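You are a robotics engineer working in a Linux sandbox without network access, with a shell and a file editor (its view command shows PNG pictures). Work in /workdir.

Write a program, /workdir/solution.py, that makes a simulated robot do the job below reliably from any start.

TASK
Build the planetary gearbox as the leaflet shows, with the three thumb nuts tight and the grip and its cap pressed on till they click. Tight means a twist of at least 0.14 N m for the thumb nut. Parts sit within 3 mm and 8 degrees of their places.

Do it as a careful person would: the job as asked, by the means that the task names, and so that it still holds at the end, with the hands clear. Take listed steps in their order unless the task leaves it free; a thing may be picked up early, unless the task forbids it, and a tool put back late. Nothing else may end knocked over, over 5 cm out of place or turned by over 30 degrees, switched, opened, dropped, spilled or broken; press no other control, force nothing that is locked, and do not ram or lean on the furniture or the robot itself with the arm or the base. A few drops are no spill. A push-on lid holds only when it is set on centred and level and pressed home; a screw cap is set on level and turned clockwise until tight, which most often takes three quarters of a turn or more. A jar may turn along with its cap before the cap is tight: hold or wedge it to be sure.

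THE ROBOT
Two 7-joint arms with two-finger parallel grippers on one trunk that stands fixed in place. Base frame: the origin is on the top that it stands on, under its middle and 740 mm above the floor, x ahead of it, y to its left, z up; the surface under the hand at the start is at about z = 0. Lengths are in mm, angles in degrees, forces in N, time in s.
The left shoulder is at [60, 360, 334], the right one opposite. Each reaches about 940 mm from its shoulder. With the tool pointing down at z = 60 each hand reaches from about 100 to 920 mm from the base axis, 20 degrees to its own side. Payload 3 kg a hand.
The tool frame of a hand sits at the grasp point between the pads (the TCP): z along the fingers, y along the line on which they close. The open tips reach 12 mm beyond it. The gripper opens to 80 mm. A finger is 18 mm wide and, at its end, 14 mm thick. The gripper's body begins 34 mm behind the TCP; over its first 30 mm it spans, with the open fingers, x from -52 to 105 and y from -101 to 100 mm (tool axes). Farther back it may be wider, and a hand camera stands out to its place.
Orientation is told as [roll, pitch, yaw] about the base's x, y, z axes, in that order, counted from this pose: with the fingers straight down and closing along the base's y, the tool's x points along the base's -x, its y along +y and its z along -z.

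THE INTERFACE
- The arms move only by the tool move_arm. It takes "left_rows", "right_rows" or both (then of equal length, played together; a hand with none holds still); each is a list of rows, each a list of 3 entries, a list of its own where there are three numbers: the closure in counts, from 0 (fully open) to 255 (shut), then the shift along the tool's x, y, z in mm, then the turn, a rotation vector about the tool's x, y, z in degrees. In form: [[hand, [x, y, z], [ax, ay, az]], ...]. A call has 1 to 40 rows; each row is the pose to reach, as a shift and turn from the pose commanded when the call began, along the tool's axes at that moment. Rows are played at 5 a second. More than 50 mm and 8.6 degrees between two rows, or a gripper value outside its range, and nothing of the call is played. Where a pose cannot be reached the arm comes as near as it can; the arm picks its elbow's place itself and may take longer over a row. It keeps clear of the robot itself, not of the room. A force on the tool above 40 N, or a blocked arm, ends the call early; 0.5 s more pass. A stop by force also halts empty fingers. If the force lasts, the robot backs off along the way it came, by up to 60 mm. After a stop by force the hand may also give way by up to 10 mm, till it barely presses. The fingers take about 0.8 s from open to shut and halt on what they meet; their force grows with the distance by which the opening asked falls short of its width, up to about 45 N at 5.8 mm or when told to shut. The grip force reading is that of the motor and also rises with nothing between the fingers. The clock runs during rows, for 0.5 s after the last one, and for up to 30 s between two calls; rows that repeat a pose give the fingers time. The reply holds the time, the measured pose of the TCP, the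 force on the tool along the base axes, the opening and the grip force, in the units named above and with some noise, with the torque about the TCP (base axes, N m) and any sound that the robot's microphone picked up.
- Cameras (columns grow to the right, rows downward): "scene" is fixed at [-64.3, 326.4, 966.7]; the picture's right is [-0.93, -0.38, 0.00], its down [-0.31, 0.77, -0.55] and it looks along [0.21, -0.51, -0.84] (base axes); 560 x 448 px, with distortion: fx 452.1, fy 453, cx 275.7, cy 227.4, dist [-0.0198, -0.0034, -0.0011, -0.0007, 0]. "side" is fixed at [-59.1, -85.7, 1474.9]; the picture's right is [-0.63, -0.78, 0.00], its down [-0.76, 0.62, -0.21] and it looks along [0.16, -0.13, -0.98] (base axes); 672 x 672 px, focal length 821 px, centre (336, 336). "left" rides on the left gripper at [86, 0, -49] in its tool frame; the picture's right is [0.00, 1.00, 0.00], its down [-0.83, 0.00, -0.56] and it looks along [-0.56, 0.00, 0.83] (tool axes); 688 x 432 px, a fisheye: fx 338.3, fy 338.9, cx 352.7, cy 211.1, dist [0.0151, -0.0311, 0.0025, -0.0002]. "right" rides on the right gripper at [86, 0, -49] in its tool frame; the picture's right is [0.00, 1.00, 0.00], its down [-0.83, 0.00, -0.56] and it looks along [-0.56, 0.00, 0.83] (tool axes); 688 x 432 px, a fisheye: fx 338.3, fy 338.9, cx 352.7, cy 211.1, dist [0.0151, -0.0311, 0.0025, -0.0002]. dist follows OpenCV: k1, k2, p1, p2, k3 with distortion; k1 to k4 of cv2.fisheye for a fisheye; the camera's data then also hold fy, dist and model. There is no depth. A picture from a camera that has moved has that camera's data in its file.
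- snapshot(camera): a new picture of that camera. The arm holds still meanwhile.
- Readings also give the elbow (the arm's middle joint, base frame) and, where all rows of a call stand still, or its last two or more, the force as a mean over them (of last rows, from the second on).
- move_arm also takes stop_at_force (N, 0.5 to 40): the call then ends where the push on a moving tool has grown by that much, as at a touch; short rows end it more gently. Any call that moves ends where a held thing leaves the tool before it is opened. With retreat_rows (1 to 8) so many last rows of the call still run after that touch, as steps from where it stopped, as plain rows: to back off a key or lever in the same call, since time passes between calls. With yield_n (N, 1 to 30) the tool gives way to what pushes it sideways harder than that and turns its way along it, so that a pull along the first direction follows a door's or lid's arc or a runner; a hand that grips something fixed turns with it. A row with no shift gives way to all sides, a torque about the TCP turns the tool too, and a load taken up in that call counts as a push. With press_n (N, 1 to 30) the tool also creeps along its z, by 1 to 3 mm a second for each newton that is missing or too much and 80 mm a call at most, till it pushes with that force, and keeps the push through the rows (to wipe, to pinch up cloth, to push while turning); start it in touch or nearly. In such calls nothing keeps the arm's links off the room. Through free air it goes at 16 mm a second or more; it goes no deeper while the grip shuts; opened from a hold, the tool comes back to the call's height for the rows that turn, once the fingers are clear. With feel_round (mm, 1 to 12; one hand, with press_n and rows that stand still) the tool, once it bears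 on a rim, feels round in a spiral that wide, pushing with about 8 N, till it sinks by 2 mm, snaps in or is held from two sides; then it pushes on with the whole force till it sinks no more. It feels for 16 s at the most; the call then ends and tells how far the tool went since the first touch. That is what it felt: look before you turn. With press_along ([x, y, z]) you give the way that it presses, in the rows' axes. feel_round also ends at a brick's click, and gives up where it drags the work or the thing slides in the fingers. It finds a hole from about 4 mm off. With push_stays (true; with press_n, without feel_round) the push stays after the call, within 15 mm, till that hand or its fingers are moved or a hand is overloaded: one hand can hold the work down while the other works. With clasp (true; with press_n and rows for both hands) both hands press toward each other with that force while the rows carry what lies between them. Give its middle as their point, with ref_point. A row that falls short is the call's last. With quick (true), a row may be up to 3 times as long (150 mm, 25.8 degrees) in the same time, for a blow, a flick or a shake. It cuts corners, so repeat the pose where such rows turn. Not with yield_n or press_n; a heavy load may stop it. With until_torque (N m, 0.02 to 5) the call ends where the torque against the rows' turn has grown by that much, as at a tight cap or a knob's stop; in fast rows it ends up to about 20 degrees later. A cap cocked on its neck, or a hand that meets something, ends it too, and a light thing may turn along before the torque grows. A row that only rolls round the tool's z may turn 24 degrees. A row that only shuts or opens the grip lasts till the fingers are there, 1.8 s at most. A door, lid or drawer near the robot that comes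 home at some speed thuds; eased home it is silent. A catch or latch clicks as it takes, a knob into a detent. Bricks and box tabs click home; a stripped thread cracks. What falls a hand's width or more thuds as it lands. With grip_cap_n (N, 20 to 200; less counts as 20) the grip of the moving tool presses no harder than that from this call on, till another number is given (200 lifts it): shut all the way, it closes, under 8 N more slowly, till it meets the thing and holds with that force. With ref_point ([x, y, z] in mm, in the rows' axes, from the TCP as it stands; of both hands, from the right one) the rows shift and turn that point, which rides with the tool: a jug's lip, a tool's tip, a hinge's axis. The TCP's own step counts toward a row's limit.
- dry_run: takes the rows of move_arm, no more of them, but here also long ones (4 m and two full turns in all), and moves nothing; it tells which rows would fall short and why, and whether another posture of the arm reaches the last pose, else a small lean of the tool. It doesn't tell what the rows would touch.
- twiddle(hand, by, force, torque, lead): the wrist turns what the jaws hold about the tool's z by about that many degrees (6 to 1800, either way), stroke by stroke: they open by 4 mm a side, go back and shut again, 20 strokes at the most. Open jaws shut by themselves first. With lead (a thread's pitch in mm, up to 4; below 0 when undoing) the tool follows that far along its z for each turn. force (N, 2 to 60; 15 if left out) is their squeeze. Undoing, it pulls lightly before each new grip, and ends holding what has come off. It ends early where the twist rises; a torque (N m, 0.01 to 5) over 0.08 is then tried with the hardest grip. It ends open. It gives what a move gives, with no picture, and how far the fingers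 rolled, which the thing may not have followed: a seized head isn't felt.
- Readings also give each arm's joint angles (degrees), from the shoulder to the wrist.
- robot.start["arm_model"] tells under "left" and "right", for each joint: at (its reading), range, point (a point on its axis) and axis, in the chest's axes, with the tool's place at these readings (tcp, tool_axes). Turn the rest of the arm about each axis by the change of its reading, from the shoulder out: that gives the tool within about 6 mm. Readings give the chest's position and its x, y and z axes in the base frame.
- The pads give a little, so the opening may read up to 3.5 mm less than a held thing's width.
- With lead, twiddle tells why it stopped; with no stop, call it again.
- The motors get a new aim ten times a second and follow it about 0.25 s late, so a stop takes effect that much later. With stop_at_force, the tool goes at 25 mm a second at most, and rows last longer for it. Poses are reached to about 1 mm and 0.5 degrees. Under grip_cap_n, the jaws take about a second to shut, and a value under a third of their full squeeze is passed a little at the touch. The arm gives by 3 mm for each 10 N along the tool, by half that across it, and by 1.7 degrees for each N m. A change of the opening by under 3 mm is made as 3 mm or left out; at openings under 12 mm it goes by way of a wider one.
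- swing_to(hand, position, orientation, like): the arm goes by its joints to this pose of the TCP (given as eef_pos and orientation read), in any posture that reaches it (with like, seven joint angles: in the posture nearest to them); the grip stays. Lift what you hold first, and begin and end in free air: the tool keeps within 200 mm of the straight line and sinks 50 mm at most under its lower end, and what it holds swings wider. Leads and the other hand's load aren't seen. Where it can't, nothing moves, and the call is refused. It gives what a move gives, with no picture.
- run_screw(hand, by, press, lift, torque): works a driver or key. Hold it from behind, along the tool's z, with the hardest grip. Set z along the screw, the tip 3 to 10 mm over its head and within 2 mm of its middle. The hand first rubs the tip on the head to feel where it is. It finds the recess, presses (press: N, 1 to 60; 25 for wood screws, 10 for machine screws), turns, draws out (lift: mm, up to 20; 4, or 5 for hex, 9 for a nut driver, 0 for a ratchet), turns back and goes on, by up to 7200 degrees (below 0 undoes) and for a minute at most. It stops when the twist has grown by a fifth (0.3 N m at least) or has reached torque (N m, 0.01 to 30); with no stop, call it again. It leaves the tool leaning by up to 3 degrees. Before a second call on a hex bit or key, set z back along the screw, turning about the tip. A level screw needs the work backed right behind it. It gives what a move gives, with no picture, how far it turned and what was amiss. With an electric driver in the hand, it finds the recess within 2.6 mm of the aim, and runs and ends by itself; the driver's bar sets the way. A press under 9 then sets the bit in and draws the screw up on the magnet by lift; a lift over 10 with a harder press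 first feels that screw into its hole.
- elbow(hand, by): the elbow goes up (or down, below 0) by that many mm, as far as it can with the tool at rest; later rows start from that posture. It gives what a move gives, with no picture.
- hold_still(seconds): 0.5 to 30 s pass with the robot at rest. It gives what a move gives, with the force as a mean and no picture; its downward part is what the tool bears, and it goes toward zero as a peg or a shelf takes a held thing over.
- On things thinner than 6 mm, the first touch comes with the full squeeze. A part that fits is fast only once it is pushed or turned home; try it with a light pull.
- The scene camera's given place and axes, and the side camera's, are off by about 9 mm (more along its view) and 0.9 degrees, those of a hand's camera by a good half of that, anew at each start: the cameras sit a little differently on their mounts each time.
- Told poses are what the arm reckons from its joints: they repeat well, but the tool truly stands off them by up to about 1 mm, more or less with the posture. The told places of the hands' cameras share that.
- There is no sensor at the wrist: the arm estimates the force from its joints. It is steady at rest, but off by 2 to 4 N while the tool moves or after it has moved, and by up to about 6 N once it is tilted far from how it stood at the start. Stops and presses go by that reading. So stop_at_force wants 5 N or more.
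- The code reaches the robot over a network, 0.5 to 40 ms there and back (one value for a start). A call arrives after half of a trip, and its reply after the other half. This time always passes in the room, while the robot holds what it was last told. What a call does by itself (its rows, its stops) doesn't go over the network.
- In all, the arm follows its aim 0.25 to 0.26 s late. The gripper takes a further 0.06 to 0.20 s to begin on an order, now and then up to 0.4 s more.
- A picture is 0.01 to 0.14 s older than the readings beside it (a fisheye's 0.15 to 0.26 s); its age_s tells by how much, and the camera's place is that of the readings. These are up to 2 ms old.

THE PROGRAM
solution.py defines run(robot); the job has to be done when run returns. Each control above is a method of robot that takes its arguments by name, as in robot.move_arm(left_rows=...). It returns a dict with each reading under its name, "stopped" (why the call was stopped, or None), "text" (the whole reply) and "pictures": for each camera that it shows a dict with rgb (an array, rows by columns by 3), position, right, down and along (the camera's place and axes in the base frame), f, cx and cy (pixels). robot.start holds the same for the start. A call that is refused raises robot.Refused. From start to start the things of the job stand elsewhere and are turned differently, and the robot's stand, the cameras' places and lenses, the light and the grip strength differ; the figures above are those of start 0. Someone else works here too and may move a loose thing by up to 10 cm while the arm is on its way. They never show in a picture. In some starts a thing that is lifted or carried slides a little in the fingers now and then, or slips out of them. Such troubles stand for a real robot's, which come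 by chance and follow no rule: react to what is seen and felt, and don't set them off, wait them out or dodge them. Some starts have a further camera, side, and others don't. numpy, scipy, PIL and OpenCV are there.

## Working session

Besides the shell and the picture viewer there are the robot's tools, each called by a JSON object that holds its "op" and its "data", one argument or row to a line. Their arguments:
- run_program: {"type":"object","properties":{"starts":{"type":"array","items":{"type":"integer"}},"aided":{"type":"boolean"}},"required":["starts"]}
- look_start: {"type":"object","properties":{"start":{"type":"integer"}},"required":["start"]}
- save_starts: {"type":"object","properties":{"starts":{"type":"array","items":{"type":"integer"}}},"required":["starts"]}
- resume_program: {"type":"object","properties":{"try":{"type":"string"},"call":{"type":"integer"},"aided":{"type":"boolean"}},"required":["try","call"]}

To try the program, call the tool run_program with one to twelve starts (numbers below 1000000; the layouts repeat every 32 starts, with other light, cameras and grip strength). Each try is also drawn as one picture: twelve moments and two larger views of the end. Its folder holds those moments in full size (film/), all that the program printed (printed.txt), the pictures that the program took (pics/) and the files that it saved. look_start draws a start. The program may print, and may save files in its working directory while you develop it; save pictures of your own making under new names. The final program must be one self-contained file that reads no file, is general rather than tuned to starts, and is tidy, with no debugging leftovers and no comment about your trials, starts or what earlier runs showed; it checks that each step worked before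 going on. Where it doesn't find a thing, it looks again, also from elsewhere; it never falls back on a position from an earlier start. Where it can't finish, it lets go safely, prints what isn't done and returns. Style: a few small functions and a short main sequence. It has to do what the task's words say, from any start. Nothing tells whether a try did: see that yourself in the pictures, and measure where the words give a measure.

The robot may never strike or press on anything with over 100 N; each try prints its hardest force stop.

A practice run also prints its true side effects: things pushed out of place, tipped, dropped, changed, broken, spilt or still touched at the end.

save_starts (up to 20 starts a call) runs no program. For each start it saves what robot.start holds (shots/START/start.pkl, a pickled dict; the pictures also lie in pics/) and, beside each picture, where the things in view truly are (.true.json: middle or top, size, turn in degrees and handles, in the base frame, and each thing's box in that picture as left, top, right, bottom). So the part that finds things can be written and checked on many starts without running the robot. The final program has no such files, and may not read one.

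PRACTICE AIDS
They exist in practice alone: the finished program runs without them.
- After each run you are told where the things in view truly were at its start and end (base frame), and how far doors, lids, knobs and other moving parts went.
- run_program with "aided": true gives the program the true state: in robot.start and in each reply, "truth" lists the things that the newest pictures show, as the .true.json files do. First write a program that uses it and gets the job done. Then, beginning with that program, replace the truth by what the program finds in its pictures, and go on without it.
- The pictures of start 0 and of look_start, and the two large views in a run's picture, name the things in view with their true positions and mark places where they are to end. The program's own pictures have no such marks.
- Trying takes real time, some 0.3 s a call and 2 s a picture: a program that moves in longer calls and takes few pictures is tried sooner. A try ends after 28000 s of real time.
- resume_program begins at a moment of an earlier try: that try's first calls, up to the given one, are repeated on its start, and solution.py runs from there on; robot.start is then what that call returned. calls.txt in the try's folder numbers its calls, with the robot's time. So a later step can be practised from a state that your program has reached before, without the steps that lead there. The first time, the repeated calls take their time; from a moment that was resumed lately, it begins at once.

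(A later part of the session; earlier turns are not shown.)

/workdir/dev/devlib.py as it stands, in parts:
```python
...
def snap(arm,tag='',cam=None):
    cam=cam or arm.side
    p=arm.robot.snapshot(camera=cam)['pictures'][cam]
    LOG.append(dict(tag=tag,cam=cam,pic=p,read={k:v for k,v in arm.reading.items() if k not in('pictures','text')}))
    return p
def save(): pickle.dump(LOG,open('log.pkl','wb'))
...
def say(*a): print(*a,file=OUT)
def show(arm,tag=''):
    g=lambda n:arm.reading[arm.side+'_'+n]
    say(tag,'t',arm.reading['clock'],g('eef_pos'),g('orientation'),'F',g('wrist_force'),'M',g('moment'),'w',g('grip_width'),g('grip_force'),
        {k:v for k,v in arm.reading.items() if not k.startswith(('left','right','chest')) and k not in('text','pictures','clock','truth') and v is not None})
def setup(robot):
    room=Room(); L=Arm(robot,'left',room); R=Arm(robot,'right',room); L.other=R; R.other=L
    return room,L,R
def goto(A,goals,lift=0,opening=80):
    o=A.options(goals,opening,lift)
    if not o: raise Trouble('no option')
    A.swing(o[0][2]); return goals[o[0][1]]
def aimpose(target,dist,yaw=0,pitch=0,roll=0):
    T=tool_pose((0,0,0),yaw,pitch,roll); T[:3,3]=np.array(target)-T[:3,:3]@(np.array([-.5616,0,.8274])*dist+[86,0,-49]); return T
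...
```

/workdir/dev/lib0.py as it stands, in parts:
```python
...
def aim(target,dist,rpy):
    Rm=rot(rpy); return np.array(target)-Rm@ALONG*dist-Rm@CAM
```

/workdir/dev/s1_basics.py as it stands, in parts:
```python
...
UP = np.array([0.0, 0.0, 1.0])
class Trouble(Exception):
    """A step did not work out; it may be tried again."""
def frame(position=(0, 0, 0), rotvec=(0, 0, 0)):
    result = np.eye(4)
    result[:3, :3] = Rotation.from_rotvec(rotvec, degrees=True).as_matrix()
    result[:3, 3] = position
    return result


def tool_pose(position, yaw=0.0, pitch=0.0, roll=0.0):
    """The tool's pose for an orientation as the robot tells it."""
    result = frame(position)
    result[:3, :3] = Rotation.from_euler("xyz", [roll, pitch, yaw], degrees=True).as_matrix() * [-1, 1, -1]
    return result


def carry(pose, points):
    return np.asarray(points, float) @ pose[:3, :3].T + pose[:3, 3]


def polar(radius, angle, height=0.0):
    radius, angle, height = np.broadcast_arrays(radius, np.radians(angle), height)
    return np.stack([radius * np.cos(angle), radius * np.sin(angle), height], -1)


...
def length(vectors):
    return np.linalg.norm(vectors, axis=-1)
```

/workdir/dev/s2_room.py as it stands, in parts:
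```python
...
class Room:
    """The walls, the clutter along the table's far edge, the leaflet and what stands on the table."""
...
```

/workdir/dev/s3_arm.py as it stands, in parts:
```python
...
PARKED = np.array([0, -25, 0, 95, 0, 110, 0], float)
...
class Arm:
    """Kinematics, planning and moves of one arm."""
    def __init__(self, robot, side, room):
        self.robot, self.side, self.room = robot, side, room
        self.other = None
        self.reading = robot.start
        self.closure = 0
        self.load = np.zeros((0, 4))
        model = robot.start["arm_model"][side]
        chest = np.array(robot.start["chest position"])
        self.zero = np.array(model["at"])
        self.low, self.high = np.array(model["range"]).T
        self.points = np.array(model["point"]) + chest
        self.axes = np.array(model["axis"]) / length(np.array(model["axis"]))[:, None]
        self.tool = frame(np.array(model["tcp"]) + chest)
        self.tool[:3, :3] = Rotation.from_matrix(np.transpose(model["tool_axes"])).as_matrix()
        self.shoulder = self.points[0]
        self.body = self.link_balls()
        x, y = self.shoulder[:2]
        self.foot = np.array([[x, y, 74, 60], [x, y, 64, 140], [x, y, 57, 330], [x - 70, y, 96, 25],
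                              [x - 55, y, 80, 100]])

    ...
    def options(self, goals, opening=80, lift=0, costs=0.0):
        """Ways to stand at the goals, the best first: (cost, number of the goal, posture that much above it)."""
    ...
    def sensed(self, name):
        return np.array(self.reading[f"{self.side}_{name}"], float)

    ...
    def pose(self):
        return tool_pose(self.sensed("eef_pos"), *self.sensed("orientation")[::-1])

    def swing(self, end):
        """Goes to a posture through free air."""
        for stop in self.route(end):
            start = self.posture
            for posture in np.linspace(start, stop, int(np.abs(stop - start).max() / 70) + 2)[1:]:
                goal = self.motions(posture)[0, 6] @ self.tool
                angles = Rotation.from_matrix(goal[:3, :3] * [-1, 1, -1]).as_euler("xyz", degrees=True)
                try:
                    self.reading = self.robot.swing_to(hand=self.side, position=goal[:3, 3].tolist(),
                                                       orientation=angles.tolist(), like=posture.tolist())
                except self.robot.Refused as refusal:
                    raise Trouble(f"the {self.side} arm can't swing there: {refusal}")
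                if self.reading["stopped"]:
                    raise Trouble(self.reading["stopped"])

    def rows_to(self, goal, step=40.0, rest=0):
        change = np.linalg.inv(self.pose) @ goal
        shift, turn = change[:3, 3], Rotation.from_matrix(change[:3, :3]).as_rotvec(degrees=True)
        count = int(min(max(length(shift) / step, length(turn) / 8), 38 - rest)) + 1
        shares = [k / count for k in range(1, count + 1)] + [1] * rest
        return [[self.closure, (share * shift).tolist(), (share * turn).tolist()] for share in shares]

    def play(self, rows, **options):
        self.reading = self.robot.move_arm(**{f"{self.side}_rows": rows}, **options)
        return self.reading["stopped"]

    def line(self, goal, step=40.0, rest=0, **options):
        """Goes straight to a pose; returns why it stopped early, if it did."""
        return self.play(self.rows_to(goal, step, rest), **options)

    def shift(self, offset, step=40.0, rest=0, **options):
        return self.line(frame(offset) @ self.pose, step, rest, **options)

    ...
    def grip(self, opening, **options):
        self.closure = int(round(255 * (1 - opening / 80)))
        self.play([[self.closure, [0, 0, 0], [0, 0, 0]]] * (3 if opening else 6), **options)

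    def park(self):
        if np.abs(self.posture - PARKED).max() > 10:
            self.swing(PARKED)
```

View /tmp/a.png

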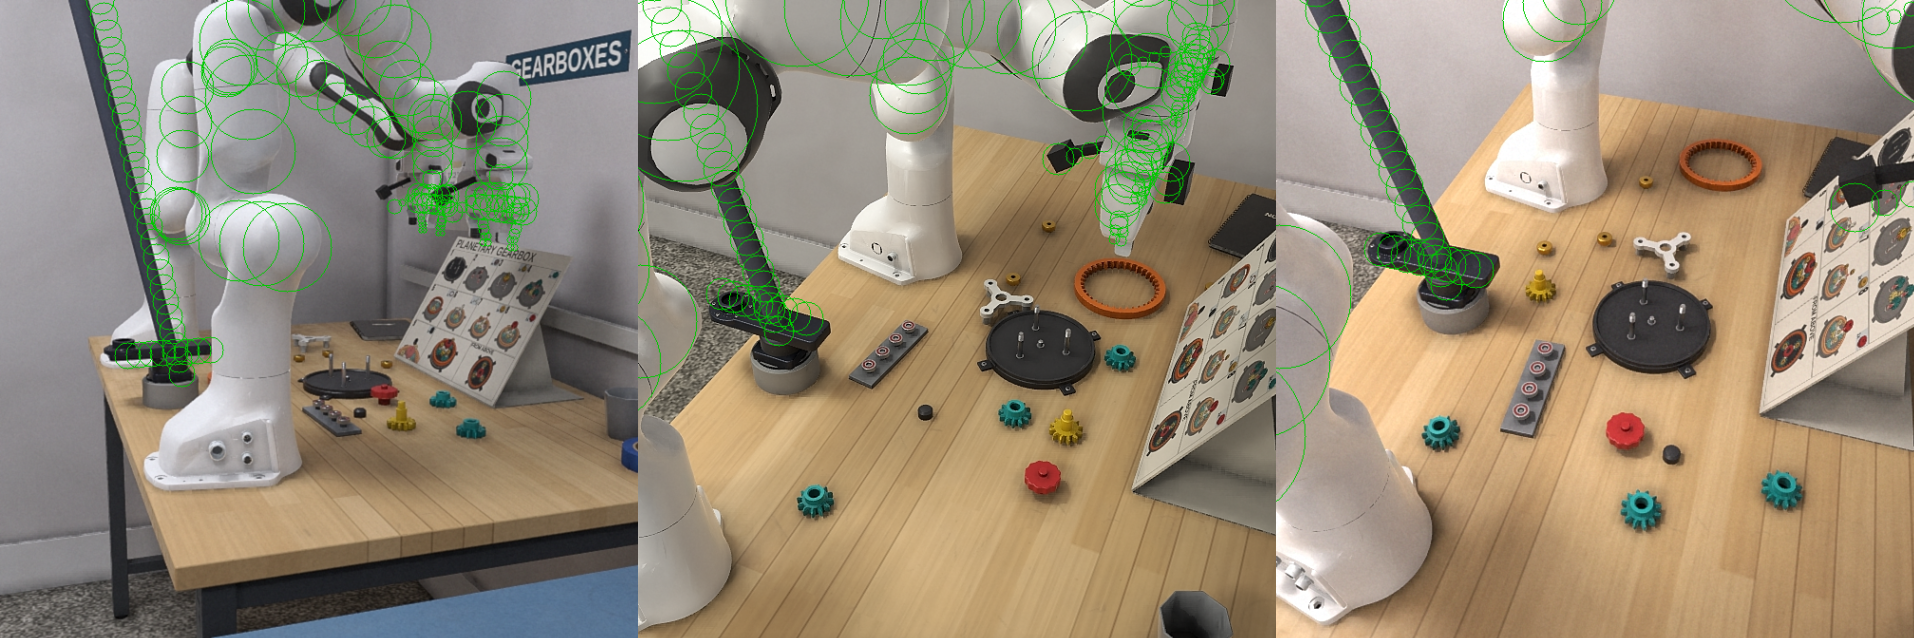

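```bash
cd /workdir/dev; cat > e4.py <<'E'
def run(robot):
    room,L,R=setup(robot); room.leaflet=(525,-216,204)
    for A in(L,R):
        A.shift([-30,0,60]); t=time.time(); A.park(); show(A,'park %.1f'%(time.time()-t)); say(A.posture)
    # settle test
    goto(R,[tool_pose((340,0,130),40)]); show(R,'swing'); snap(R,'s')
    for d in ([0,0,-30],[.3,0,0],[0,.3,0],[0,0,.3],[-.6,0,0],[0,-.6,0],[5,0,0],[0,5,0]):
        g=tool_pose(np.array([340,0,100])+(d if d[2]>-1 else np.zeros(3)),40)
        for k in range(3):
            R.line(g,rest=1); say(d,k,R.pose[:3,3]-g[:3,3],R.sensed('orientation'))
        snap(R,'s')
    R.shift([0,0,60]); R.park()
    S=np.array([380,0,270.])
    for tag,T,z,op in(('cap',[293,-188],17,45),('sun',[334,-269],30,45),('planet',[459,-170],26,50),('grip',[363,-128],30,75),('nut',[389,257],16,45),('bridge',[371+23*np.cos(np.radians(26)),364+23*np.sin(np.radians(26))],28,35)):
      try:
        room.drums=np.array([[340,0,85,20],[340,0,48,62]],float)
        yaws=range(-180,180,15) if tag!='bridge' else (26,206)
        G=goto(L,[tool_pose((*T,z),y) for y in yaws],70,op); q=L.posture
        L.grip(op); snap(L,tag+'_above'); L.line(frame(15*UP)@G); L.line(G,step=5,rest=2,stop_at_force=8); show(L,tag+' down'); snap(L,tag+'_pre')
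        L.grip(0,grip_cap_n=30); show(L,tag+' grip'); snap(L,tag+'_gripped')
        L.shift(70*UP,rest=1); snap(L,tag+'_held')
        goto(L,[tool_pose(S,90)]); snap(L,tag+'_held2')
        goto(R,[aimpose(S-[0,0,14],150,90,-56)]); R.shift([0,0,0],rest=1); snap(R,tag+'_side')
        goto(L,[tool_pose(S,0,0,-45)]); snap(R,tag+'_45')
        goto(L,[tool_pose(S,0,0,-85)]); snap(R,tag+'_under')
        R.park()
        L.swing(q); L.line(frame(15*UP)@G); L.line(G,step=5,stop_at_force=8); L.grip(op); L.shift(70*UP)
      except Trouble as e: print(tag,e); R.park()
      save()
E
cat > mk.sh <<'E'
#!/bin/bash
cat "$@" > /workdir/solution.py
E
./mk.sh s1_basics.py s2_room.py s3_arm.py devlib.py e4.py
```

```text
(no output)
```

{"op": "run_program", "data": {
  "starts": [23]
}}

```text
start 23: the program ran to its end; ended at 174 s after 145 calls; force stops 0; side effects: gearbox sun is still touched; picture: runs/006_start23/film.png
truly, at the start (base frame, mm): skate bearing middle [231.0, -149.0, 19.0], turned -87.0 degrees; skate bearing middle [234.0, -185.0, 19.0], turned -87.0 degrees; skate bearing middle [236.0, -221.0, 19.0], turned -87.0 degrees; skate bearing middle [238.0, -257.0, 19.0], turned -87.0 degrees; sun gear middle [334.0, -269.0, 23.0], turned 57.0 degrees; planet gear middle [425.0, -339.0, 12.0], turned -56.0 degrees; planet gear middle [144.0, -151.0, 12.0], turned -130.0 degrees; planet gear middle [459.0, -170.0, 12.0], turned 49.0 degrees; ring gear middle [166.0, 101.0, 8.0], turned 71.0 degrees; three-armed bridge middle [371.0, 364.0, 13.0], turned 26.0 degrees; thumb nut middle [474.0, 123.0, 7.0], turned -44.0 degrees; thumb nut middle [389.0, 257.0, 7.0], turned -110.0 degrees; thumb nut middle [315.0, 234.0, 7.0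], turned 90.0 degrees; hand grip middle [363.0, -128.0, 18.0], turned -161.0 degrees; centre cap middle [293.0, -188.0, 8.0], turned -140.0 degrees; gearbox leaflet middle [624.0, -6.0, 133.0], turned -89.0 degrees
truly, at the end (base frame, mm): skate bearing middle [231.0, -149.0, 19.0], turned -87.0 degrees; skate bearing middle [234.0, -185.0, 19.0], turned -87.0 degrees; skate bearing middle [236.0, -221.0, 19.0], turned -87.0 degrees; skate bearing middle [238.0, -257.0, 19.0], turned -87.0 degrees; sun gear middle [380.0, -4.0, 274.0], turned -163.0 degrees; planet gear middle [425.0, -339.0, 12.0], turned -56.0 degrees; planet gear middle [144.0, -151.0, 12.0], turned -130.0 degrees; planet gear middle [407.0, -118.0, 12.0], turned 60.0 degrees; ring gear middle [166.0, 101.0, 8.0], turned 71.0 degrees; three-armed bridge middle [372.0, 364.0, 13.0], turned 26.0 degrees; thumb nut middle [474.0, 123.0, 7.0], turned -44.0 degrees; thumb nut middle [389.0, 258.0, 7.0], turned -110.0 degrees; thumb nut middle [315.0, 234.0, 7.0], turned 90.0 degrees; hand grip middle [358.0, -130.0, 18.0], turned -166.0 degrees; centre cap middle [473.0, -270.0, 8.0], turned 166.0 degrees; gearbox leaflet middle [624.0, -6.0, 133.0], turned -89.0 degrees
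cap no option
sun no option
planet no option
grip no option
nut no option
bridge no option
```

```bash
cd /workdir/runs/006*; cut -c1-220 out.txt; head -12 calls.txt
```

```text
park 1.6 t 2.8 [421.5, 360.6, 656.7] [-0.1, 0.0, 0.0] F [1.3, -1.6, 0.2] M [0.26, 0.06, 0.0] w 79.9 0.1 {}
[  1.1 -25.1  -0.8  95.2  -0.2 109.9   0.3]
park 2.4 t 5.5 [421.1, -359.9, 657.2] [-0.1, -0.1, 0.1] F [1.5, -0.5, -0.7] M [0.09, 0.15, -0.01] w 79.9 0.0 {}
[  0.3 -25.2  -0.1  95.1  -0.2 109.9   0. ]
swing t 9.0 [340.2, -0.4, 130.2] [0.2, 0.0, 39.8] F [0.8, -0.3, -1.0] M [0.0, 0.09, 0.03] w 79.9 0.1 {}
[0, 0, -30] 0 [-0.3  0.6 -0.4] [-0.1 -0.1 40.2]
[0, 0, -30] 1 [-0.1 -0.6  0.5] [-0.1 -0.1 40.2]
[0, 0, -30] 2 [ 0.   0.3 -0.5] [ 0.2  0.3 39.7]
[0.3, 0, 0] 0 [0.8 0.5 0.5] [-0.1 -0.1 40.2]
[0.3, 0, 0] 1 [-0.4 -0.5 -0.7] [-0.1 -0.1 40.2]
[0.3, 0, 0] 2 [-0.4 -0.6  0.4] [-0.1 -0.1 39.7]
[0, 0.3, 0] 0 [0.2 0.7 0.4] [ 0.2  0.3 40.2]
[0, 0.3, 0] 1 [ 0.2 -0.5 -0.6] [-0.1 -0.1 39.6]
[0, 0.3, 0] 2 [0.2 0.7 0.3] [-0.1 -0.1 40.2]
[0, 0, 0.3] 0 [ 0.3 -0.  -0.1] [-0.1 -0.1 40.1]
[0, 0, 0.3] 1 [-0.6 -0.   0. ] [ 0.2  0.3 40.2]
[0, 0, 0.3] 2 [0.  0.  0.1] [-0.1 -0.1 39.6]
[-0.6, 0, 0] 0 [-0.3 -0.1  0.3] [-0.1 -0.1 40.2]
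[-0.6, 0, 0] 1 [-0.3  0.1 -0.6] [ 0.2  0.2 40.2]
[-0.6, 0, 0] 2 [0.8 0.1 0.2] [-0.1 -0.1 39.6]
[0, -0.6, 0] 0 [ 0.2 -0.5  0.3] [-0.1 -0.1 40.2]
[0, -0.6, 0] 1 [ 0.2 -0.2 -0.2] [ 0.3  0.2 40.2]
[0, -0.6, 0] 2 [ 0.2 -0.2 -0.2] [-0.1 -0.1 39.6]
[5, 0, 0] 0 [-0.7  0.3 -0.3] [-0.1 -0.1 40.2]
[5, 0, 0] 1 [0.  0.3 0.5] [-0.1 -0.2 40.2]
[5, 0, 0] 2 [ 0.1  0.3 -0.3] [ 0.3  0.2 39.7]
[0, 5, 0] 0 [ 0.  -0.1  0.1] [ 0.  -0.2 40.1]
[0, 5, 0] 1 [0. 0. 0.] [-0.1  0.5 40.1]
[0, 5, 0] 2 [-0.1 -0.1  0. ] [ 0.  -0.2 39.6]
cap down t 44.0 [293.3, -187.7, 16.3] [-0.2, -0.1, -59.9] F [-0.9, -0.6, 1.2] M [-0.04, -0.17, 0.22] w 45.1 0.1 {}
cap grip t 46.6 [293.4, -187.6, 16.3] [-0.2, -0.1, -60.0] F [-1.1, -0.1, 1.4] M [-0.09, -0.2, 0.16] w 21.1 27.3 {}
sun down t 68.0 [334.6, -269.3, 30.6] [0.1, 0.0, -60.0] F [0.4, -1.7, 0.2] M [0.05, -0.01, 0.18] w 45.1 0.1 {}
sun grip t 70.7 [334.3, -269.0, 30.6] [-0.4, 0.2, -59.9] F [0.4, -1.0, 0.8] M [-0.01, 0.0, 0.06] w 16.8 30.0 {}
planet down t 91.2 [459.7, -170.5, 28.7] [-0.1, 0.0, -60.2] F [-0.5, -1.7, 3.8] M [0.08, 0.17, -0.02] w 49.9 0.0 {}
planet grip t 97.7 [460.2, -170.1, 28.6] [-0.3, -0.2, -60.1] F [0.5, -1.7, 3.5] M [0.18, 0.07, -0.05] w 41.0 27.5 {}
grip down t 118.0 [362.9, -130.1, 51.2] [0.9, -0.2, -44.7] F [0.0, 0.0, 4.6] M [0.07, -0.04, 0.05] w 74.9 0.1 {'stopped': "stopped in row 3 (left hand): the force on the tool changed by as much as was asked; the commande
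grip grip t 120.8 [362.5, -128.2, 51.0] [0.0, 0.3, -45.0] F [2.0, -0.7, 1.7] M [0.06, 0.03, 0.03] w 45.1 27.2 {}
nut down t 140.3 [389.0, 257.4, 33.5] [0.2, 0.1, -14.7] F [-0.3, -1.0, 2.3] M [0.03, -0.05, -0.04] w 45.1 34.4 {'stopped': "stopped in row 2 (left hand): the force on the tool changed by as much as was asked; the command
nut grip t 142.1 [389.2, 257.4, 33.6] [0.2, 0.1, -14.7] F [0.3, -0.9, 0.5] M [0.02, -0.07, -0.05] w 45.1 35.5 {}
bridge down t 162.8 [391.6, 373.9, 44.6] [0.1, 0.2, 25.7] F [0.4, 0.1, 0.2] M [-0.14, -0.04, 0.13] w 45.1 34.7 {'stopped': "stopped in row 2 (left hand): the force on the tool changed by as much as was asked; the command
bridge grip t 164.5 [391.7, 373.9, 44.6] [0.1, 0.2, 25.7] F [-0.3, 0.6, 0.5] M [-0.26, -0.1, 0.09] w 45.1 35.3 {}
1 1.0 s move_arm
2 2.8 s swing_to
3 3.7 s move_arm
4 5.5 s swing_to
5 7.3 s swing_to
6 9.0 s swing_to
7 9.0 s snapshot
8 9.9 s move_arm
9 10.9 s move_arm
10 11.8 s move_arm
11 11.8 s snapshot
12 12.8 s move_arm
```

```bash
cd /workdir/dev
python3 - <<'E'
s=open('s3_arm.py').read()
s=s.replace("""        self.reading = robot.start
""","""        self.reading = robot.start
        self.aim = self.pose
""")
s=s.replace("""                if self.reading["stopped"]:
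                    raise Trouble(self.reading["stopped"])
""","""                self.aim = self.pose if self.reading["stopped"] else goal
                if self.reading["stopped"]:
                    raise Trouble(self.reading["stopped"])
""")
s=s.replace("np.linalg.inv(self.pose) @ goal","np.linalg.inv(self.aim) @ goal")
s=s.replace("""        return self.play(self.rows_to(goal, step, rest), **options)
""","""        stopped = self.play(self.rows_to(goal, step, rest), **options)
        self.aim = self.pose if stopped else goal
        return stopped
""")
s=s.replace("self.line(frame(offset) @ self.pose,","self.line(frame(offset) @ self.aim,")
open('s3_arm.py','w').write(s)
E
cat > e5.py <<'E'
def run(robot):
    room,L,R=setup(robot); room.leaflet=(525,-216,204)
    for A in(L,R):
        A.shift([-30,0,60]); A.park()
    B=np.array([340.3,.5,0]); 
    goto(R,[tool_pose((330,-330,80),0)]); g=tool_pose((330,-330,60),0)
    def err(tag): say(tag,R.pose[:3,3]-R.aim[:3,3],R.sensed('orientation'),R.sensed('wrist_force'))
    R.line(g); err('down')
    for k in range(2): R.line(g); err('still')
    for d in ([.2,0,0],[.2,0,0],[.2,0,0],[-.2,0,0],[-.2,0,0],[0,.3,0],[0,.3,0],[0,-.3,0],[0,0,5],[0,0,-5],[0,0,5],[0,0,-5],[3,0,0],[0,0,-5]):
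        R.shift(d); err(str(d))
    R.grip(0); R.line(tool_pose((330,-330,18),0)); R.shift([0,0,-14],step=1,rest=0,stop_at_force=6); show(R,'table'); R.play([[255,[0,0,0],[0,0,0]]]*3); show(R,'table')
    R.shift([0,0,70]); err('up'); R.grip(36)
    room.drums=np.array([[340,0,85,20],[340,0,48,62]],float)
    G=goto(R,[tool_pose((231.6,-148.4,24.5),y) for y in(93,)],70,36); snap(R,'above')
    R.line(frame(12*UP)@G); R.line(G,step=5,rest=1); show(R,'down'); snap(R,'pre'); R.grip(0,grip_cap_n=30); show(R,'grip'); snap(R,'gripped')
    R.shift(70*UP,rest=1); snap(R,'held'); show(R,'held')
    P=B+polar(42,240.25)
    room.drums=np.array([[0,0,0,0.]])
    G=goto(R,[tool_pose(P+[0,0,76],60)],30,22); R.line(G); snap(R,'overpost')
    for off in ([0,0],[0,1],[0,-1],[1,0],[-1,0],[0,2],[0,-2],[2,0],[-2,0],[0,3],[0,-3]):
        R.line(G@frame([off[0],off[1],0]),rest=1); f0=R.sensed('wrist_force'); p0=np.linalg.inv(G)@R.pose
        st=R.shift([0,0,-14],step=2,rest=2,stop_at_force=10); p1=np.linalg.inv(G)@R.pose
        say(off,'from',p0[:3,3],'to',p1[:3,3],'dF',G[:3,:3].T@(R.sensed('wrist_force')-f0),'STOP' if st else '',R.opening)
        R.shift([0,0,14])
    R.line(G,rest=1); snap(R,'overpost2')
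    for z in (60,50,40,34,30,27,25):
        st=R.line(tool_pose(P+[0,0,z],60),step=3,rest=2,stop_at_force=10); show(R,'in')
        if st: break
    snap(R,'in'); R.grip(34); snap(R,'open'); R.shift([0,0,70]); snap(R,'after'); show(R)
    save()
E
./mk.sh s1_basics.py s2_room.py s3_arm.py devlib.py e5.py
```

```text
(no output)
```

{"op": "run_program", "data": {
  "starts": [23]
}}

```text
start 23: the program crashed; ended at 6 s after 4 calls; force stops 0; side effects: none; picture: runs/007_start23/film.png
truly, at the start (base frame, mm): skate bearing middle [231.0, -149.0, 19.0], turned -87.0 degrees; skate bearing middle [234.0, -185.0, 19.0], turned -87.0 degrees; skate bearing middle [236.0, -221.0, 19.0], turned -87.0 degrees; skate bearing middle [238.0, -257.0, 19.0], turned -87.0 degrees; sun gear middle [334.0, -269.0, 23.0], turned 57.0 degrees; planet gear middle [425.0, -339.0, 12.0], turned -56.0 degrees; planet gear middle [144.0, -151.0, 12.0], turned -130.0 degrees; planet gear middle [459.0, -170.0, 12.0], turned 49.0 degrees; ring gear middle [166.0, 101.0, 8.0], turned 71.0 degrees; three-armed bridge middle [371.0, 364.0, 13.0], turned 26.0 degrees; thumb nut middle [474.0, 123.0, 7.0], turned -44.0 degrees; thumb nut middle [389.0, 257.0, 7.0], turned -110.0 degrees; thumb nut middle [315.0, 234.0, 7.0], turned 90.0 degrees; hand grip middle [363.0, -128.0, 18.0], turned -161.0 degrees; centre cap middle [293.0, -188.0, 8.0], turned -140.0 degrees; gearbox leaflet middle [624.0, -6.0, 133.0], turned -89.0 degrees
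truly, at the end (base frame, mm): skate bearing middle [231.0, -149.0, 19.0], turned -87.0 degrees; skate bearing middle [234.0, -185.0, 19.0], turned -87.0 degrees; skate bearing middle [236.0, -221.0, 19.0], turned -87.0 degrees; skate bearing middle [238.0, -257.0, 19.0], turned -87.0 degrees; sun gear middle [334.0, -269.0, 23.0], turned 57.0 degrees; planet gear middle [425.0, -339.0, 12.0], turned -56.0 degrees; planet gear middle [144.0, -151.0, 12.0], turned -130.0 degrees; planet gear middle [459.0, -170.0, 12.0], turned 49.0 degrees; ring gear middle [166.0, 101.0, 8.0], turned 71.0 degrees; three-armed bridge middle [371.0, 364.0, 13.0], turned 26.0 degrees; thumb nut middle [474.0, 123.0, 7.0], turned -44.0 degrees; thumb nut middle [389.0, 257.0, 7.0], turned -110.0 degrees; thumb nut middle [315.0, 234.0, 7.0], turned 90.0 degrees; hand grip middle [363.0, -128.0, 18.0], turned -161.0 degrees; centre cap middle [293.0, -188.0, 8.0], turned -140.0 degrees
Traceback (most recent call last):
  File "solution.py", line 355, in run
    goto(R,[tool_pose((330,-330,80),0)]); g=tool_pose((330,-330,60),0)
    ~~~~^^^^^^^^^^^^^^^^^^^^^^^^^^^^^^^^
  File "solution.py", line 345, in goto
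    if not o: raise Trouble('no option')
              ^^^^^^^^^^^^^^^^^^^^^^^^^^
<run_path>.Trouble: no option
```

```bash
cd /workdir/runs/007*; cut -c1-200 out.txt; tail -1 calls.txt
```

```text
4 5.5 s swing_to
```

```bash
cd /workdir/dev; sed -i 's/(330,-330,/(400,-240,/g' e5.py; sed -i 's/\[tool_pose((400,-240,80),0)\]/[tool_pose((400,-240,120),0)]/' e5.py; ./mk.sh s1_basics.py s2_room.py s3_arm.py devlib.py e5.py
cat > off.py <<'E'
import glob,json,pickle,time,sys
exec(''.join(open('/workdir/dev/'+f).read() for f in('s1_basics.py','s2_room.py','s3_arm.py')))
class Rb:pass
def truth(s):
    allt={}
    for f in sorted(glob.glob(f'/workdir/shots/{s%32}/pics/*.true.json')):
        for x in json.load(open(f))['things']: allt[(x['name'],tuple(x['centre']))]=x
    return list(allt.values())
def arms(s):
    r=Rb();r.start=pickle.load(open(f'/workdir/shots/{s}/start.pkl','rb'));room=Room();L=Arm(r,'left',room);R=Arm(r,'right',room);L.other=R;R.other=L
    for A in(L,R): A.reading=dict(A.reading);A.reading[A.side+'_joint angles']=PARKED
    return room,L,R
np.set_printoptions(suppress=True,precision=1,linewidth=200)
E
python3 - <<'E'
from off import *
room,L,R=arms(23);room.leaflet=(525,-216,204)
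print(R.options([tool_pose((400,-240,120),0)])[:1])
print(R.options([tool_pose((231.6,-148.4,24.5),93)],36,70)[:1])
print(R.options([tool_pose((231.6,-148.4,24.5),-87)],36,70)[:1])
print(L.options([tool_pose((231.6,-148.4,24.5),-87)],36,70)[:1])
print(R.options([tool_pose((319,-36,76),60)],22,30)[:1])
E
```

```text
[(np.float64(0.19990691467799437), np.int64(0), array([ 19.4,  -4.5,  -0. , 163.4,  -0. ,  21.1,  19.4]))]
[]
[]
[(np.float64(0.17900815814610274), np.int64(0), array([ 71.3,  21.3,  -0. , 129.9,   0. ,  28.7, -15.7]))]
[(np.float64(0.0867440175092991), np.int64(0), array([ 51.3,   5.2,  -0. , 153.6,  -0. ,  21.2,  -8.7]))]
```

```bash
cd /workdir/dev; python3 - <<'E'
s=open('e5.py').read()
s=s.replace("    room.drums=np.array([[340,0,85,20]","    R.park(); R=L\n    room.drums=np.array([[340,0,85,20]").replace("(231.6,-148.4,24.5),y) for y in(93,)","(232.2,-148.8,24.5),y) for y in(-87,)").replace("70,36); snap(R,'above')","70,36); R.grip(36); snap(R,'above')").replace(",60)]",",-60)]").replace("z],60)","z],-60)")
open('e5.py','w').write(s)
E
./mk.sh s1_basics.py s2_room.py s3_arm.py devlib.py e5.py
```

```text
(no output)
```

{"op": "run_program", "data": {
  "starts": [23]
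}}

```text
start 23: the program ran to its end; ended at 96 s after 86 calls; force stops 0; side effects: none; picture: runs/008_start23/film.png
truly, at the start (base frame, mm): skate bearing middle [231.0, -149.0, 19.0], turned -87.0 degrees; skate bearing middle [234.0, -185.0, 19.0], turned -87.0 degrees; skate bearing middle [236.0, -221.0, 19.0], turned -87.0 degrees; skate bearing middle [238.0, -257.0, 19.0], turned -87.0 degrees; sun gear middle [334.0, -269.0, 23.0], turned 57.0 degrees; planet gear middle [425.0, -339.0, 12.0], turned -56.0 degrees; planet gear middle [144.0, -151.0, 12.0], turned -130.0 degrees; planet gear middle [459.0, -170.0, 12.0], turned 49.0 degrees; ring gear middle [166.0, 101.0, 8.0], turned 71.0 degrees; three-armed bridge middle [371.0, 364.0, 13.0], turned 26.0 degrees; thumb nut middle [474.0, 123.0, 7.0], turned -44.0 degrees; thumb nut middle [389.0, 257.0, 7.0], turned -110.0 degrees; thumb nut middle [315.0, 234.0, 7.0], turned 90.0 degrees; hand grip middle [363.0, -128.0, 18.0], turned -161.0 degrees; centre cap middle [293.0, -188.0, 8.0], turned -140.0 degrees; gearbox leaflet middle [624.0, -6.0, 133.0], turned -89.0 degrees
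truly, at the end (base frame, mm): skate bearing middle [319.0, -36.0, 18.0], turned -56.0 degrees; skate bearing middle [234.0, -185.0, 19.0], turned -87.0 degrees; skate bearing middle [236.0, -221.0, 19.0], turned -87.0 degrees; skate bearing middle [238.0, -257.0, 19.0], turned -87.0 degrees; sun gear middle [334.0, -269.0, 23.0], turned 57.0 degrees; planet gear middle [425.0, -339.0, 12.0], turned -56.0 degrees; planet gear middle [144.0, -151.0, 12.0], turned -130.0 degrees; planet gear middle [459.0, -170.0, 12.0], turned 49.0 degrees; ring gear middle [166.0, 101.0, 8.0], turned 71.0 degrees; three-armed bridge middle [371.0, 364.0, 13.0], turned 26.0 degrees; thumb nut middle [474.0, 123.0, 7.0], turned -44.0 degrees; thumb nut middle [389.0, 257.0, 7.0], turned -110.0 degrees; thumb nut middle [315.0, 234.0, 7.0], turned 90.0 degrees; hand grip middle [363.0, -128.0, 18.0], turned -161.0 degrees; centre cap middle [293.0, -188.0, 8.0], turned -140.0 degrees; bearing holder middle [235.0, -203.0, 10.0], turned -87.0 degrees
```

```bash
cd /workdir/runs/008*; cut -c1-200 out.txt; tail -1 calls.txt
```

```text
down [-0.2 -0.6 -0.3] [-0.2  0.1  0.1] [ 1.2 -0.1 -1.2]
still [-0.3 -0.5  0. ] [-0.2  0.   0.1] [ 1.2 -0.1 -1.3]
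still [-0.3 -0.5  0. ] [-0.2  0.   0.1] [ 1.2 -0.2 -1.3]
[0.2, 0, 0] [-0.5 -0.5  0. ] [-0.2  0.   0.1] [ 1.2 -0.2 -1.3]
[0.2, 0, 0] [-0.3  0.2  0. ] [-0.2  0.   0.1] [ 0.8 -0.6 -0.5]
[0.2, 0, 0] [-0.4  0.1  0.1] [-0.2  0.   0.1] [ 0.9 -0.6 -0.6]
[-0.2, 0, 0] [-0.2  0.1  0.1] [-0.2  0.   0.1] [ 0.8 -0.5 -0.6]
[-0.2, 0, 0] [0.  0.1 0.1] [-0.2  0.   0.1] [ 0.9 -0.6 -0.6]
[0, 0.3, 0] [ 0.  -0.2  0.1] [-0.2  0.   0.1] [ 0.8 -0.5 -0.6]
[0, 0.3, 0] [0.1 0.3 0. ] [-0.2  0.   0.1] [ 0.6 -1.2 -0.2]
[0, -0.3, 0] [ 0.3 -0.3  0. ] [-0.2  0.   0.1] [ 0.5 -1.6 -0.8]
[0, 0, 5] [ 0.3 -0.3  0. ] [-0.2  0.   0.1] [-0.9 -0.8 -0.7]
[0, 0, -5] [ 0.2 -0.3  0.2] [-0.2  0.   0.1] [ 0.   0.3 -1. ]
[0, 0, 5] [ 0.4 -0.3 -0.1] [-0.2  0.   0.1] [ 1.  -0.2 -1.1]
[0, 0, -5] [ 0.3 -0.2  0.3] [-0.2  0.   0.1] [ 0.8  0.4 -0.6]
[3, 0, 0] [-0.3 -0.4 -0.1] [-0.2  0.1  0.1] [ 0.   0.2 -0.4]
[0, 0, -5] [-0.1 -0.2 -0.2] [-0.2  0.   0.1] [ 0.4 -0.4 -2.1]
table t 27.1 [399.7, -239.8, 12.7] [-0.2, 0.0, 0.1] F [1.9, -0.4, -1.3] M [-0.03, 0.17, 0.16] w 0.0 23.5 {'stopped': "stopped in row 8 (right hand): the force on the tool changed by as much as was ask
table t 28.3 [399.7, -239.8, 12.7] [-0.2, 0.0, 0.1] F [1.9, -0.4, -1.2] M [-0.03, 0.15, 0.17] w 0.0 24.6 {}
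up [ 0.2 -0.5  0.2] [-0.1 -0.1  0. ] [ 0.8  0.1 -0.5]
down t 42.1 [231.8, -148.8, 24.3] [0.3, 0.1, -86.8] F [-0.9, -1.8, -0.1] M [0.16, -0.17, 0.17] w 36.2 0.1 {}
grip t 44.5 [231.9, -148.8, 24.4] [0.3, 0.1, -86.8] F [-0.9, -1.7, 0.0] M [0.15, -0.18, 0.18] w 20.9 27.3 {}
held t 45.6 [232.8, -148.7, 94.1] [0.2, 0.1, -86.8] F [0.6, -0.5, 0.1] M [-0.08, -0.07, 0.03] w 20.9 27.8 {}
[0, 0] from [ 0.03 -0.52  0.3 ] to [-0.02 -0.43 14.1 ] dF [-0.04  0.67  0.1 ]  20.9
[0, 1] from [ 0.38  1.07 -0.6 ] to [-0.48 -0.23  8.2 ] dF [-0.92 -0.41 -2.7 ] STOP 20.9
[0, -1] from [ 0.06 -0.38 -0.4 ] to [ 0.51 -0.35 14.4 ] dF [0.2  0.46 0.7 ]  20.9
[1, 0] from [ 1.48  0.56 -0.2 ] to [0.88 0.21 8.  ] dF [-2.06 -3.04 -0.6 ] STOP 20.9
[-1, 0] from [-0.54  1.47  0.1 ] to [-0.48  1.16  6.7 ] dF [-0.87  0.31 -0.7 ] STOP 20.9
[0, 2] from [ 0.39  1.66 -0.3 ] to [-0.42  1.65  7.  ] dF [ 1.01  1.05 -0.7 ] STOP 20.9
[0, -2] from [ 0.48 -2.1  -0.2 ] to [ 0.38 -1.12 13.1 ] dF [-0.91  1.78 -1.6 ]  20.9
[2, 0] from [ 2.12 -0.34 -0.1 ] to [ 0.64 -0.39 11.9 ] dF [-5.83  0.9  -2.6 ]  20.9
[-2, 0] from [-0.68  0.11  0.1 ] to [-2.05 -0.33  7.7 ] dF [ 0.78  0.45 -0.5 ] STOP 20.6
[0, 3] from [ 0.5   3.46 -0.3 ] to [-0.39  3.4   6.7 ] dF [-0.36 -0.78 -1.4 ] STOP 20.6
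[0, -3] from [ 1.25 -3.04  0.  ] to [-0.48 -1.04  8.8 ] dF [-1.6  -1.04 -1.1 ] STOP 20.6
in t 93.6 [318.9, -35.9, 63.5] [-0.2, -0.1, -59.9] F [1.1, -0.4, -0.1] M [-0.03, 0.01, 0.11] w 20.6 27.4 {'stopped': "stopped in row 7 (left hand): the force on the tool changed by as much as was aske
 t 96.0 [319.2, -35.9, 133.4] [-0.2, -0.1, -59.9] F [-0.4, -2.1, -1.9] M [0.08, -0.23, -0.02] w 33.6 0.0 {}
86 96.0 s snapshot
```

```bash
cd /workdir/dev
python3 - <<'E'
s=open('s1_basics.py').read()
s=s.replace('''def carry(''','''MOUNT = np.array([[0, -0.8269, -0.5623, 86], [1, 0, 0, 0], [0, -0.5623, 0.8269, -49], [0, 0, 0, 1]])


def viewing_pose(eye, target, yaw):
    """The tool's pose that has its camera at the eye, looking at the target, turned by about that yaw."""
    along = np.subtract(target, eye) / length(np.subtract(target, eye))
    down = np.cross(along, polar(1, yaw + 90))
    down /= length(down)
    camera = frame(eye)
    camera[:3, :3] = np.transpose([np.cross(down, along), down, along])
    return camera @ np.linalg.inv(MOUNT)


def carry(''')
open('s1_basics.py','w').write(s)
E
cat > e6.py <<'E'
OUTLOOKS=[((350,-230,420),(350,-230,0),(0,15,-15)),((190,70,380),(140,90,0),(0,15,30,-15)),((270,-600,400),(220,-540,0),(-60,-75,-90))]
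def run(robot):
    room,L,R=setup(robot)
    for A in(L,R):
        A.shift([-30,0,70]); A.park()
    for A,m in((R,1),(L,-1)):
        for k in (2,0,1):
            e,t,yaws=OUTLOOKS[k]
            try:
                goto(A,[viewing_pose(np.multiply(e,[1,m,1]),np.multiply(t,[1,m,1]),m*y) for y in yaws]); snap(A,'survey%d'%k)
            except Trouble as x: print(A.side,k,x)
        A.park()
    save()
E
python3 - <<'E'
from off import *
room,L,R=arms(23)
exec(open('e6.py').read())
for A,m in((R,1),(L,-1)):
  for e,t,yaws in OUTLOOKS:
    G=[viewing_pose(np.multiply(e,[1,m,1]),np.multiply(t,[1,m,1]),m*y) for y in yaws]
    o=A.options(G);print(o[:1],G[0][:3,3])
E
./mk.sh s1_basics.py s2_room.py s3_arm.py devlib.py e6.py
```

```text
[(np.float64(0.12184584386790193), np.int64(1), array([ 21.1, -10.1,  -0.1, 128.2,   3.4,  96. ,   5.3]))] [ 393.6 -230.   331.1]
[(np.float64(0.3309695531966755), np.int64(2), array([ 59.3,   9.7,   1.9, 112.7,  23.6,  90.1,  22.6]))] [221.6  74.6 286.3]
[(np.float64(0.1834321519366351), np.int64(0), array([-52.5,  -3.8,  -0.1, 127.1,   3.8, 101.7,   7.1]))] [ 280.5 -624.   304.5]
[(np.float64(0.12181330322940193), np.int64(1), array([ 21.1, -10. ,  -0.1, 128.1,   3.4,  96. ,   5.3]))] [393.6 230.  331.1]
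[(np.float64(0.33099900015257827), np.int64(2), array([ 59.3,   9.8,   1.9, 112.7,  23.6,  90.1,  22.6]))] [221.6 -74.6 286.3]
[] [280.5 624.  304.5]
```

```bash
cd /workdir/dev; sed -i 's/((270,-600,400),(220,-540,0),(-60,-75,-90))/((280,-540,400),(220,-540,0),(-30,-45,-60))/' e6.py; python3 - <<'E'
from off import *
room,L,R=arms(23)
exec(open('e6.py').read())
for A,m in((R,1),(L,-1)):
  for e,t,yaws in OUTLOOKS[2:]:
    G=[viewing_pose(np.multiply(e,[1,m,1]),np.multiply(t,[1,m,1]),m*y) for y in yaws]
    o=A.options(G);print(o[:1],G[0][:3,3])
E
./mk.sh s1_basics.py s2_room.py s3_arm.py devlib.py e6.py
```

```text
[(np.float64(0.16026505189630058), np.int64(1), array([-40.7, -11.5,   0.4, 134.2,  -1.9,  97.9,   6.7]))] [ 304.2 -561.6  306.5]
[(np.float64(0.16025242164933406), np.int64(1), array([-40.6, -11.5,   0.4, 134.3,  -1.9,  97.9,   6.7]))] [304.2 561.6 306.5]
```

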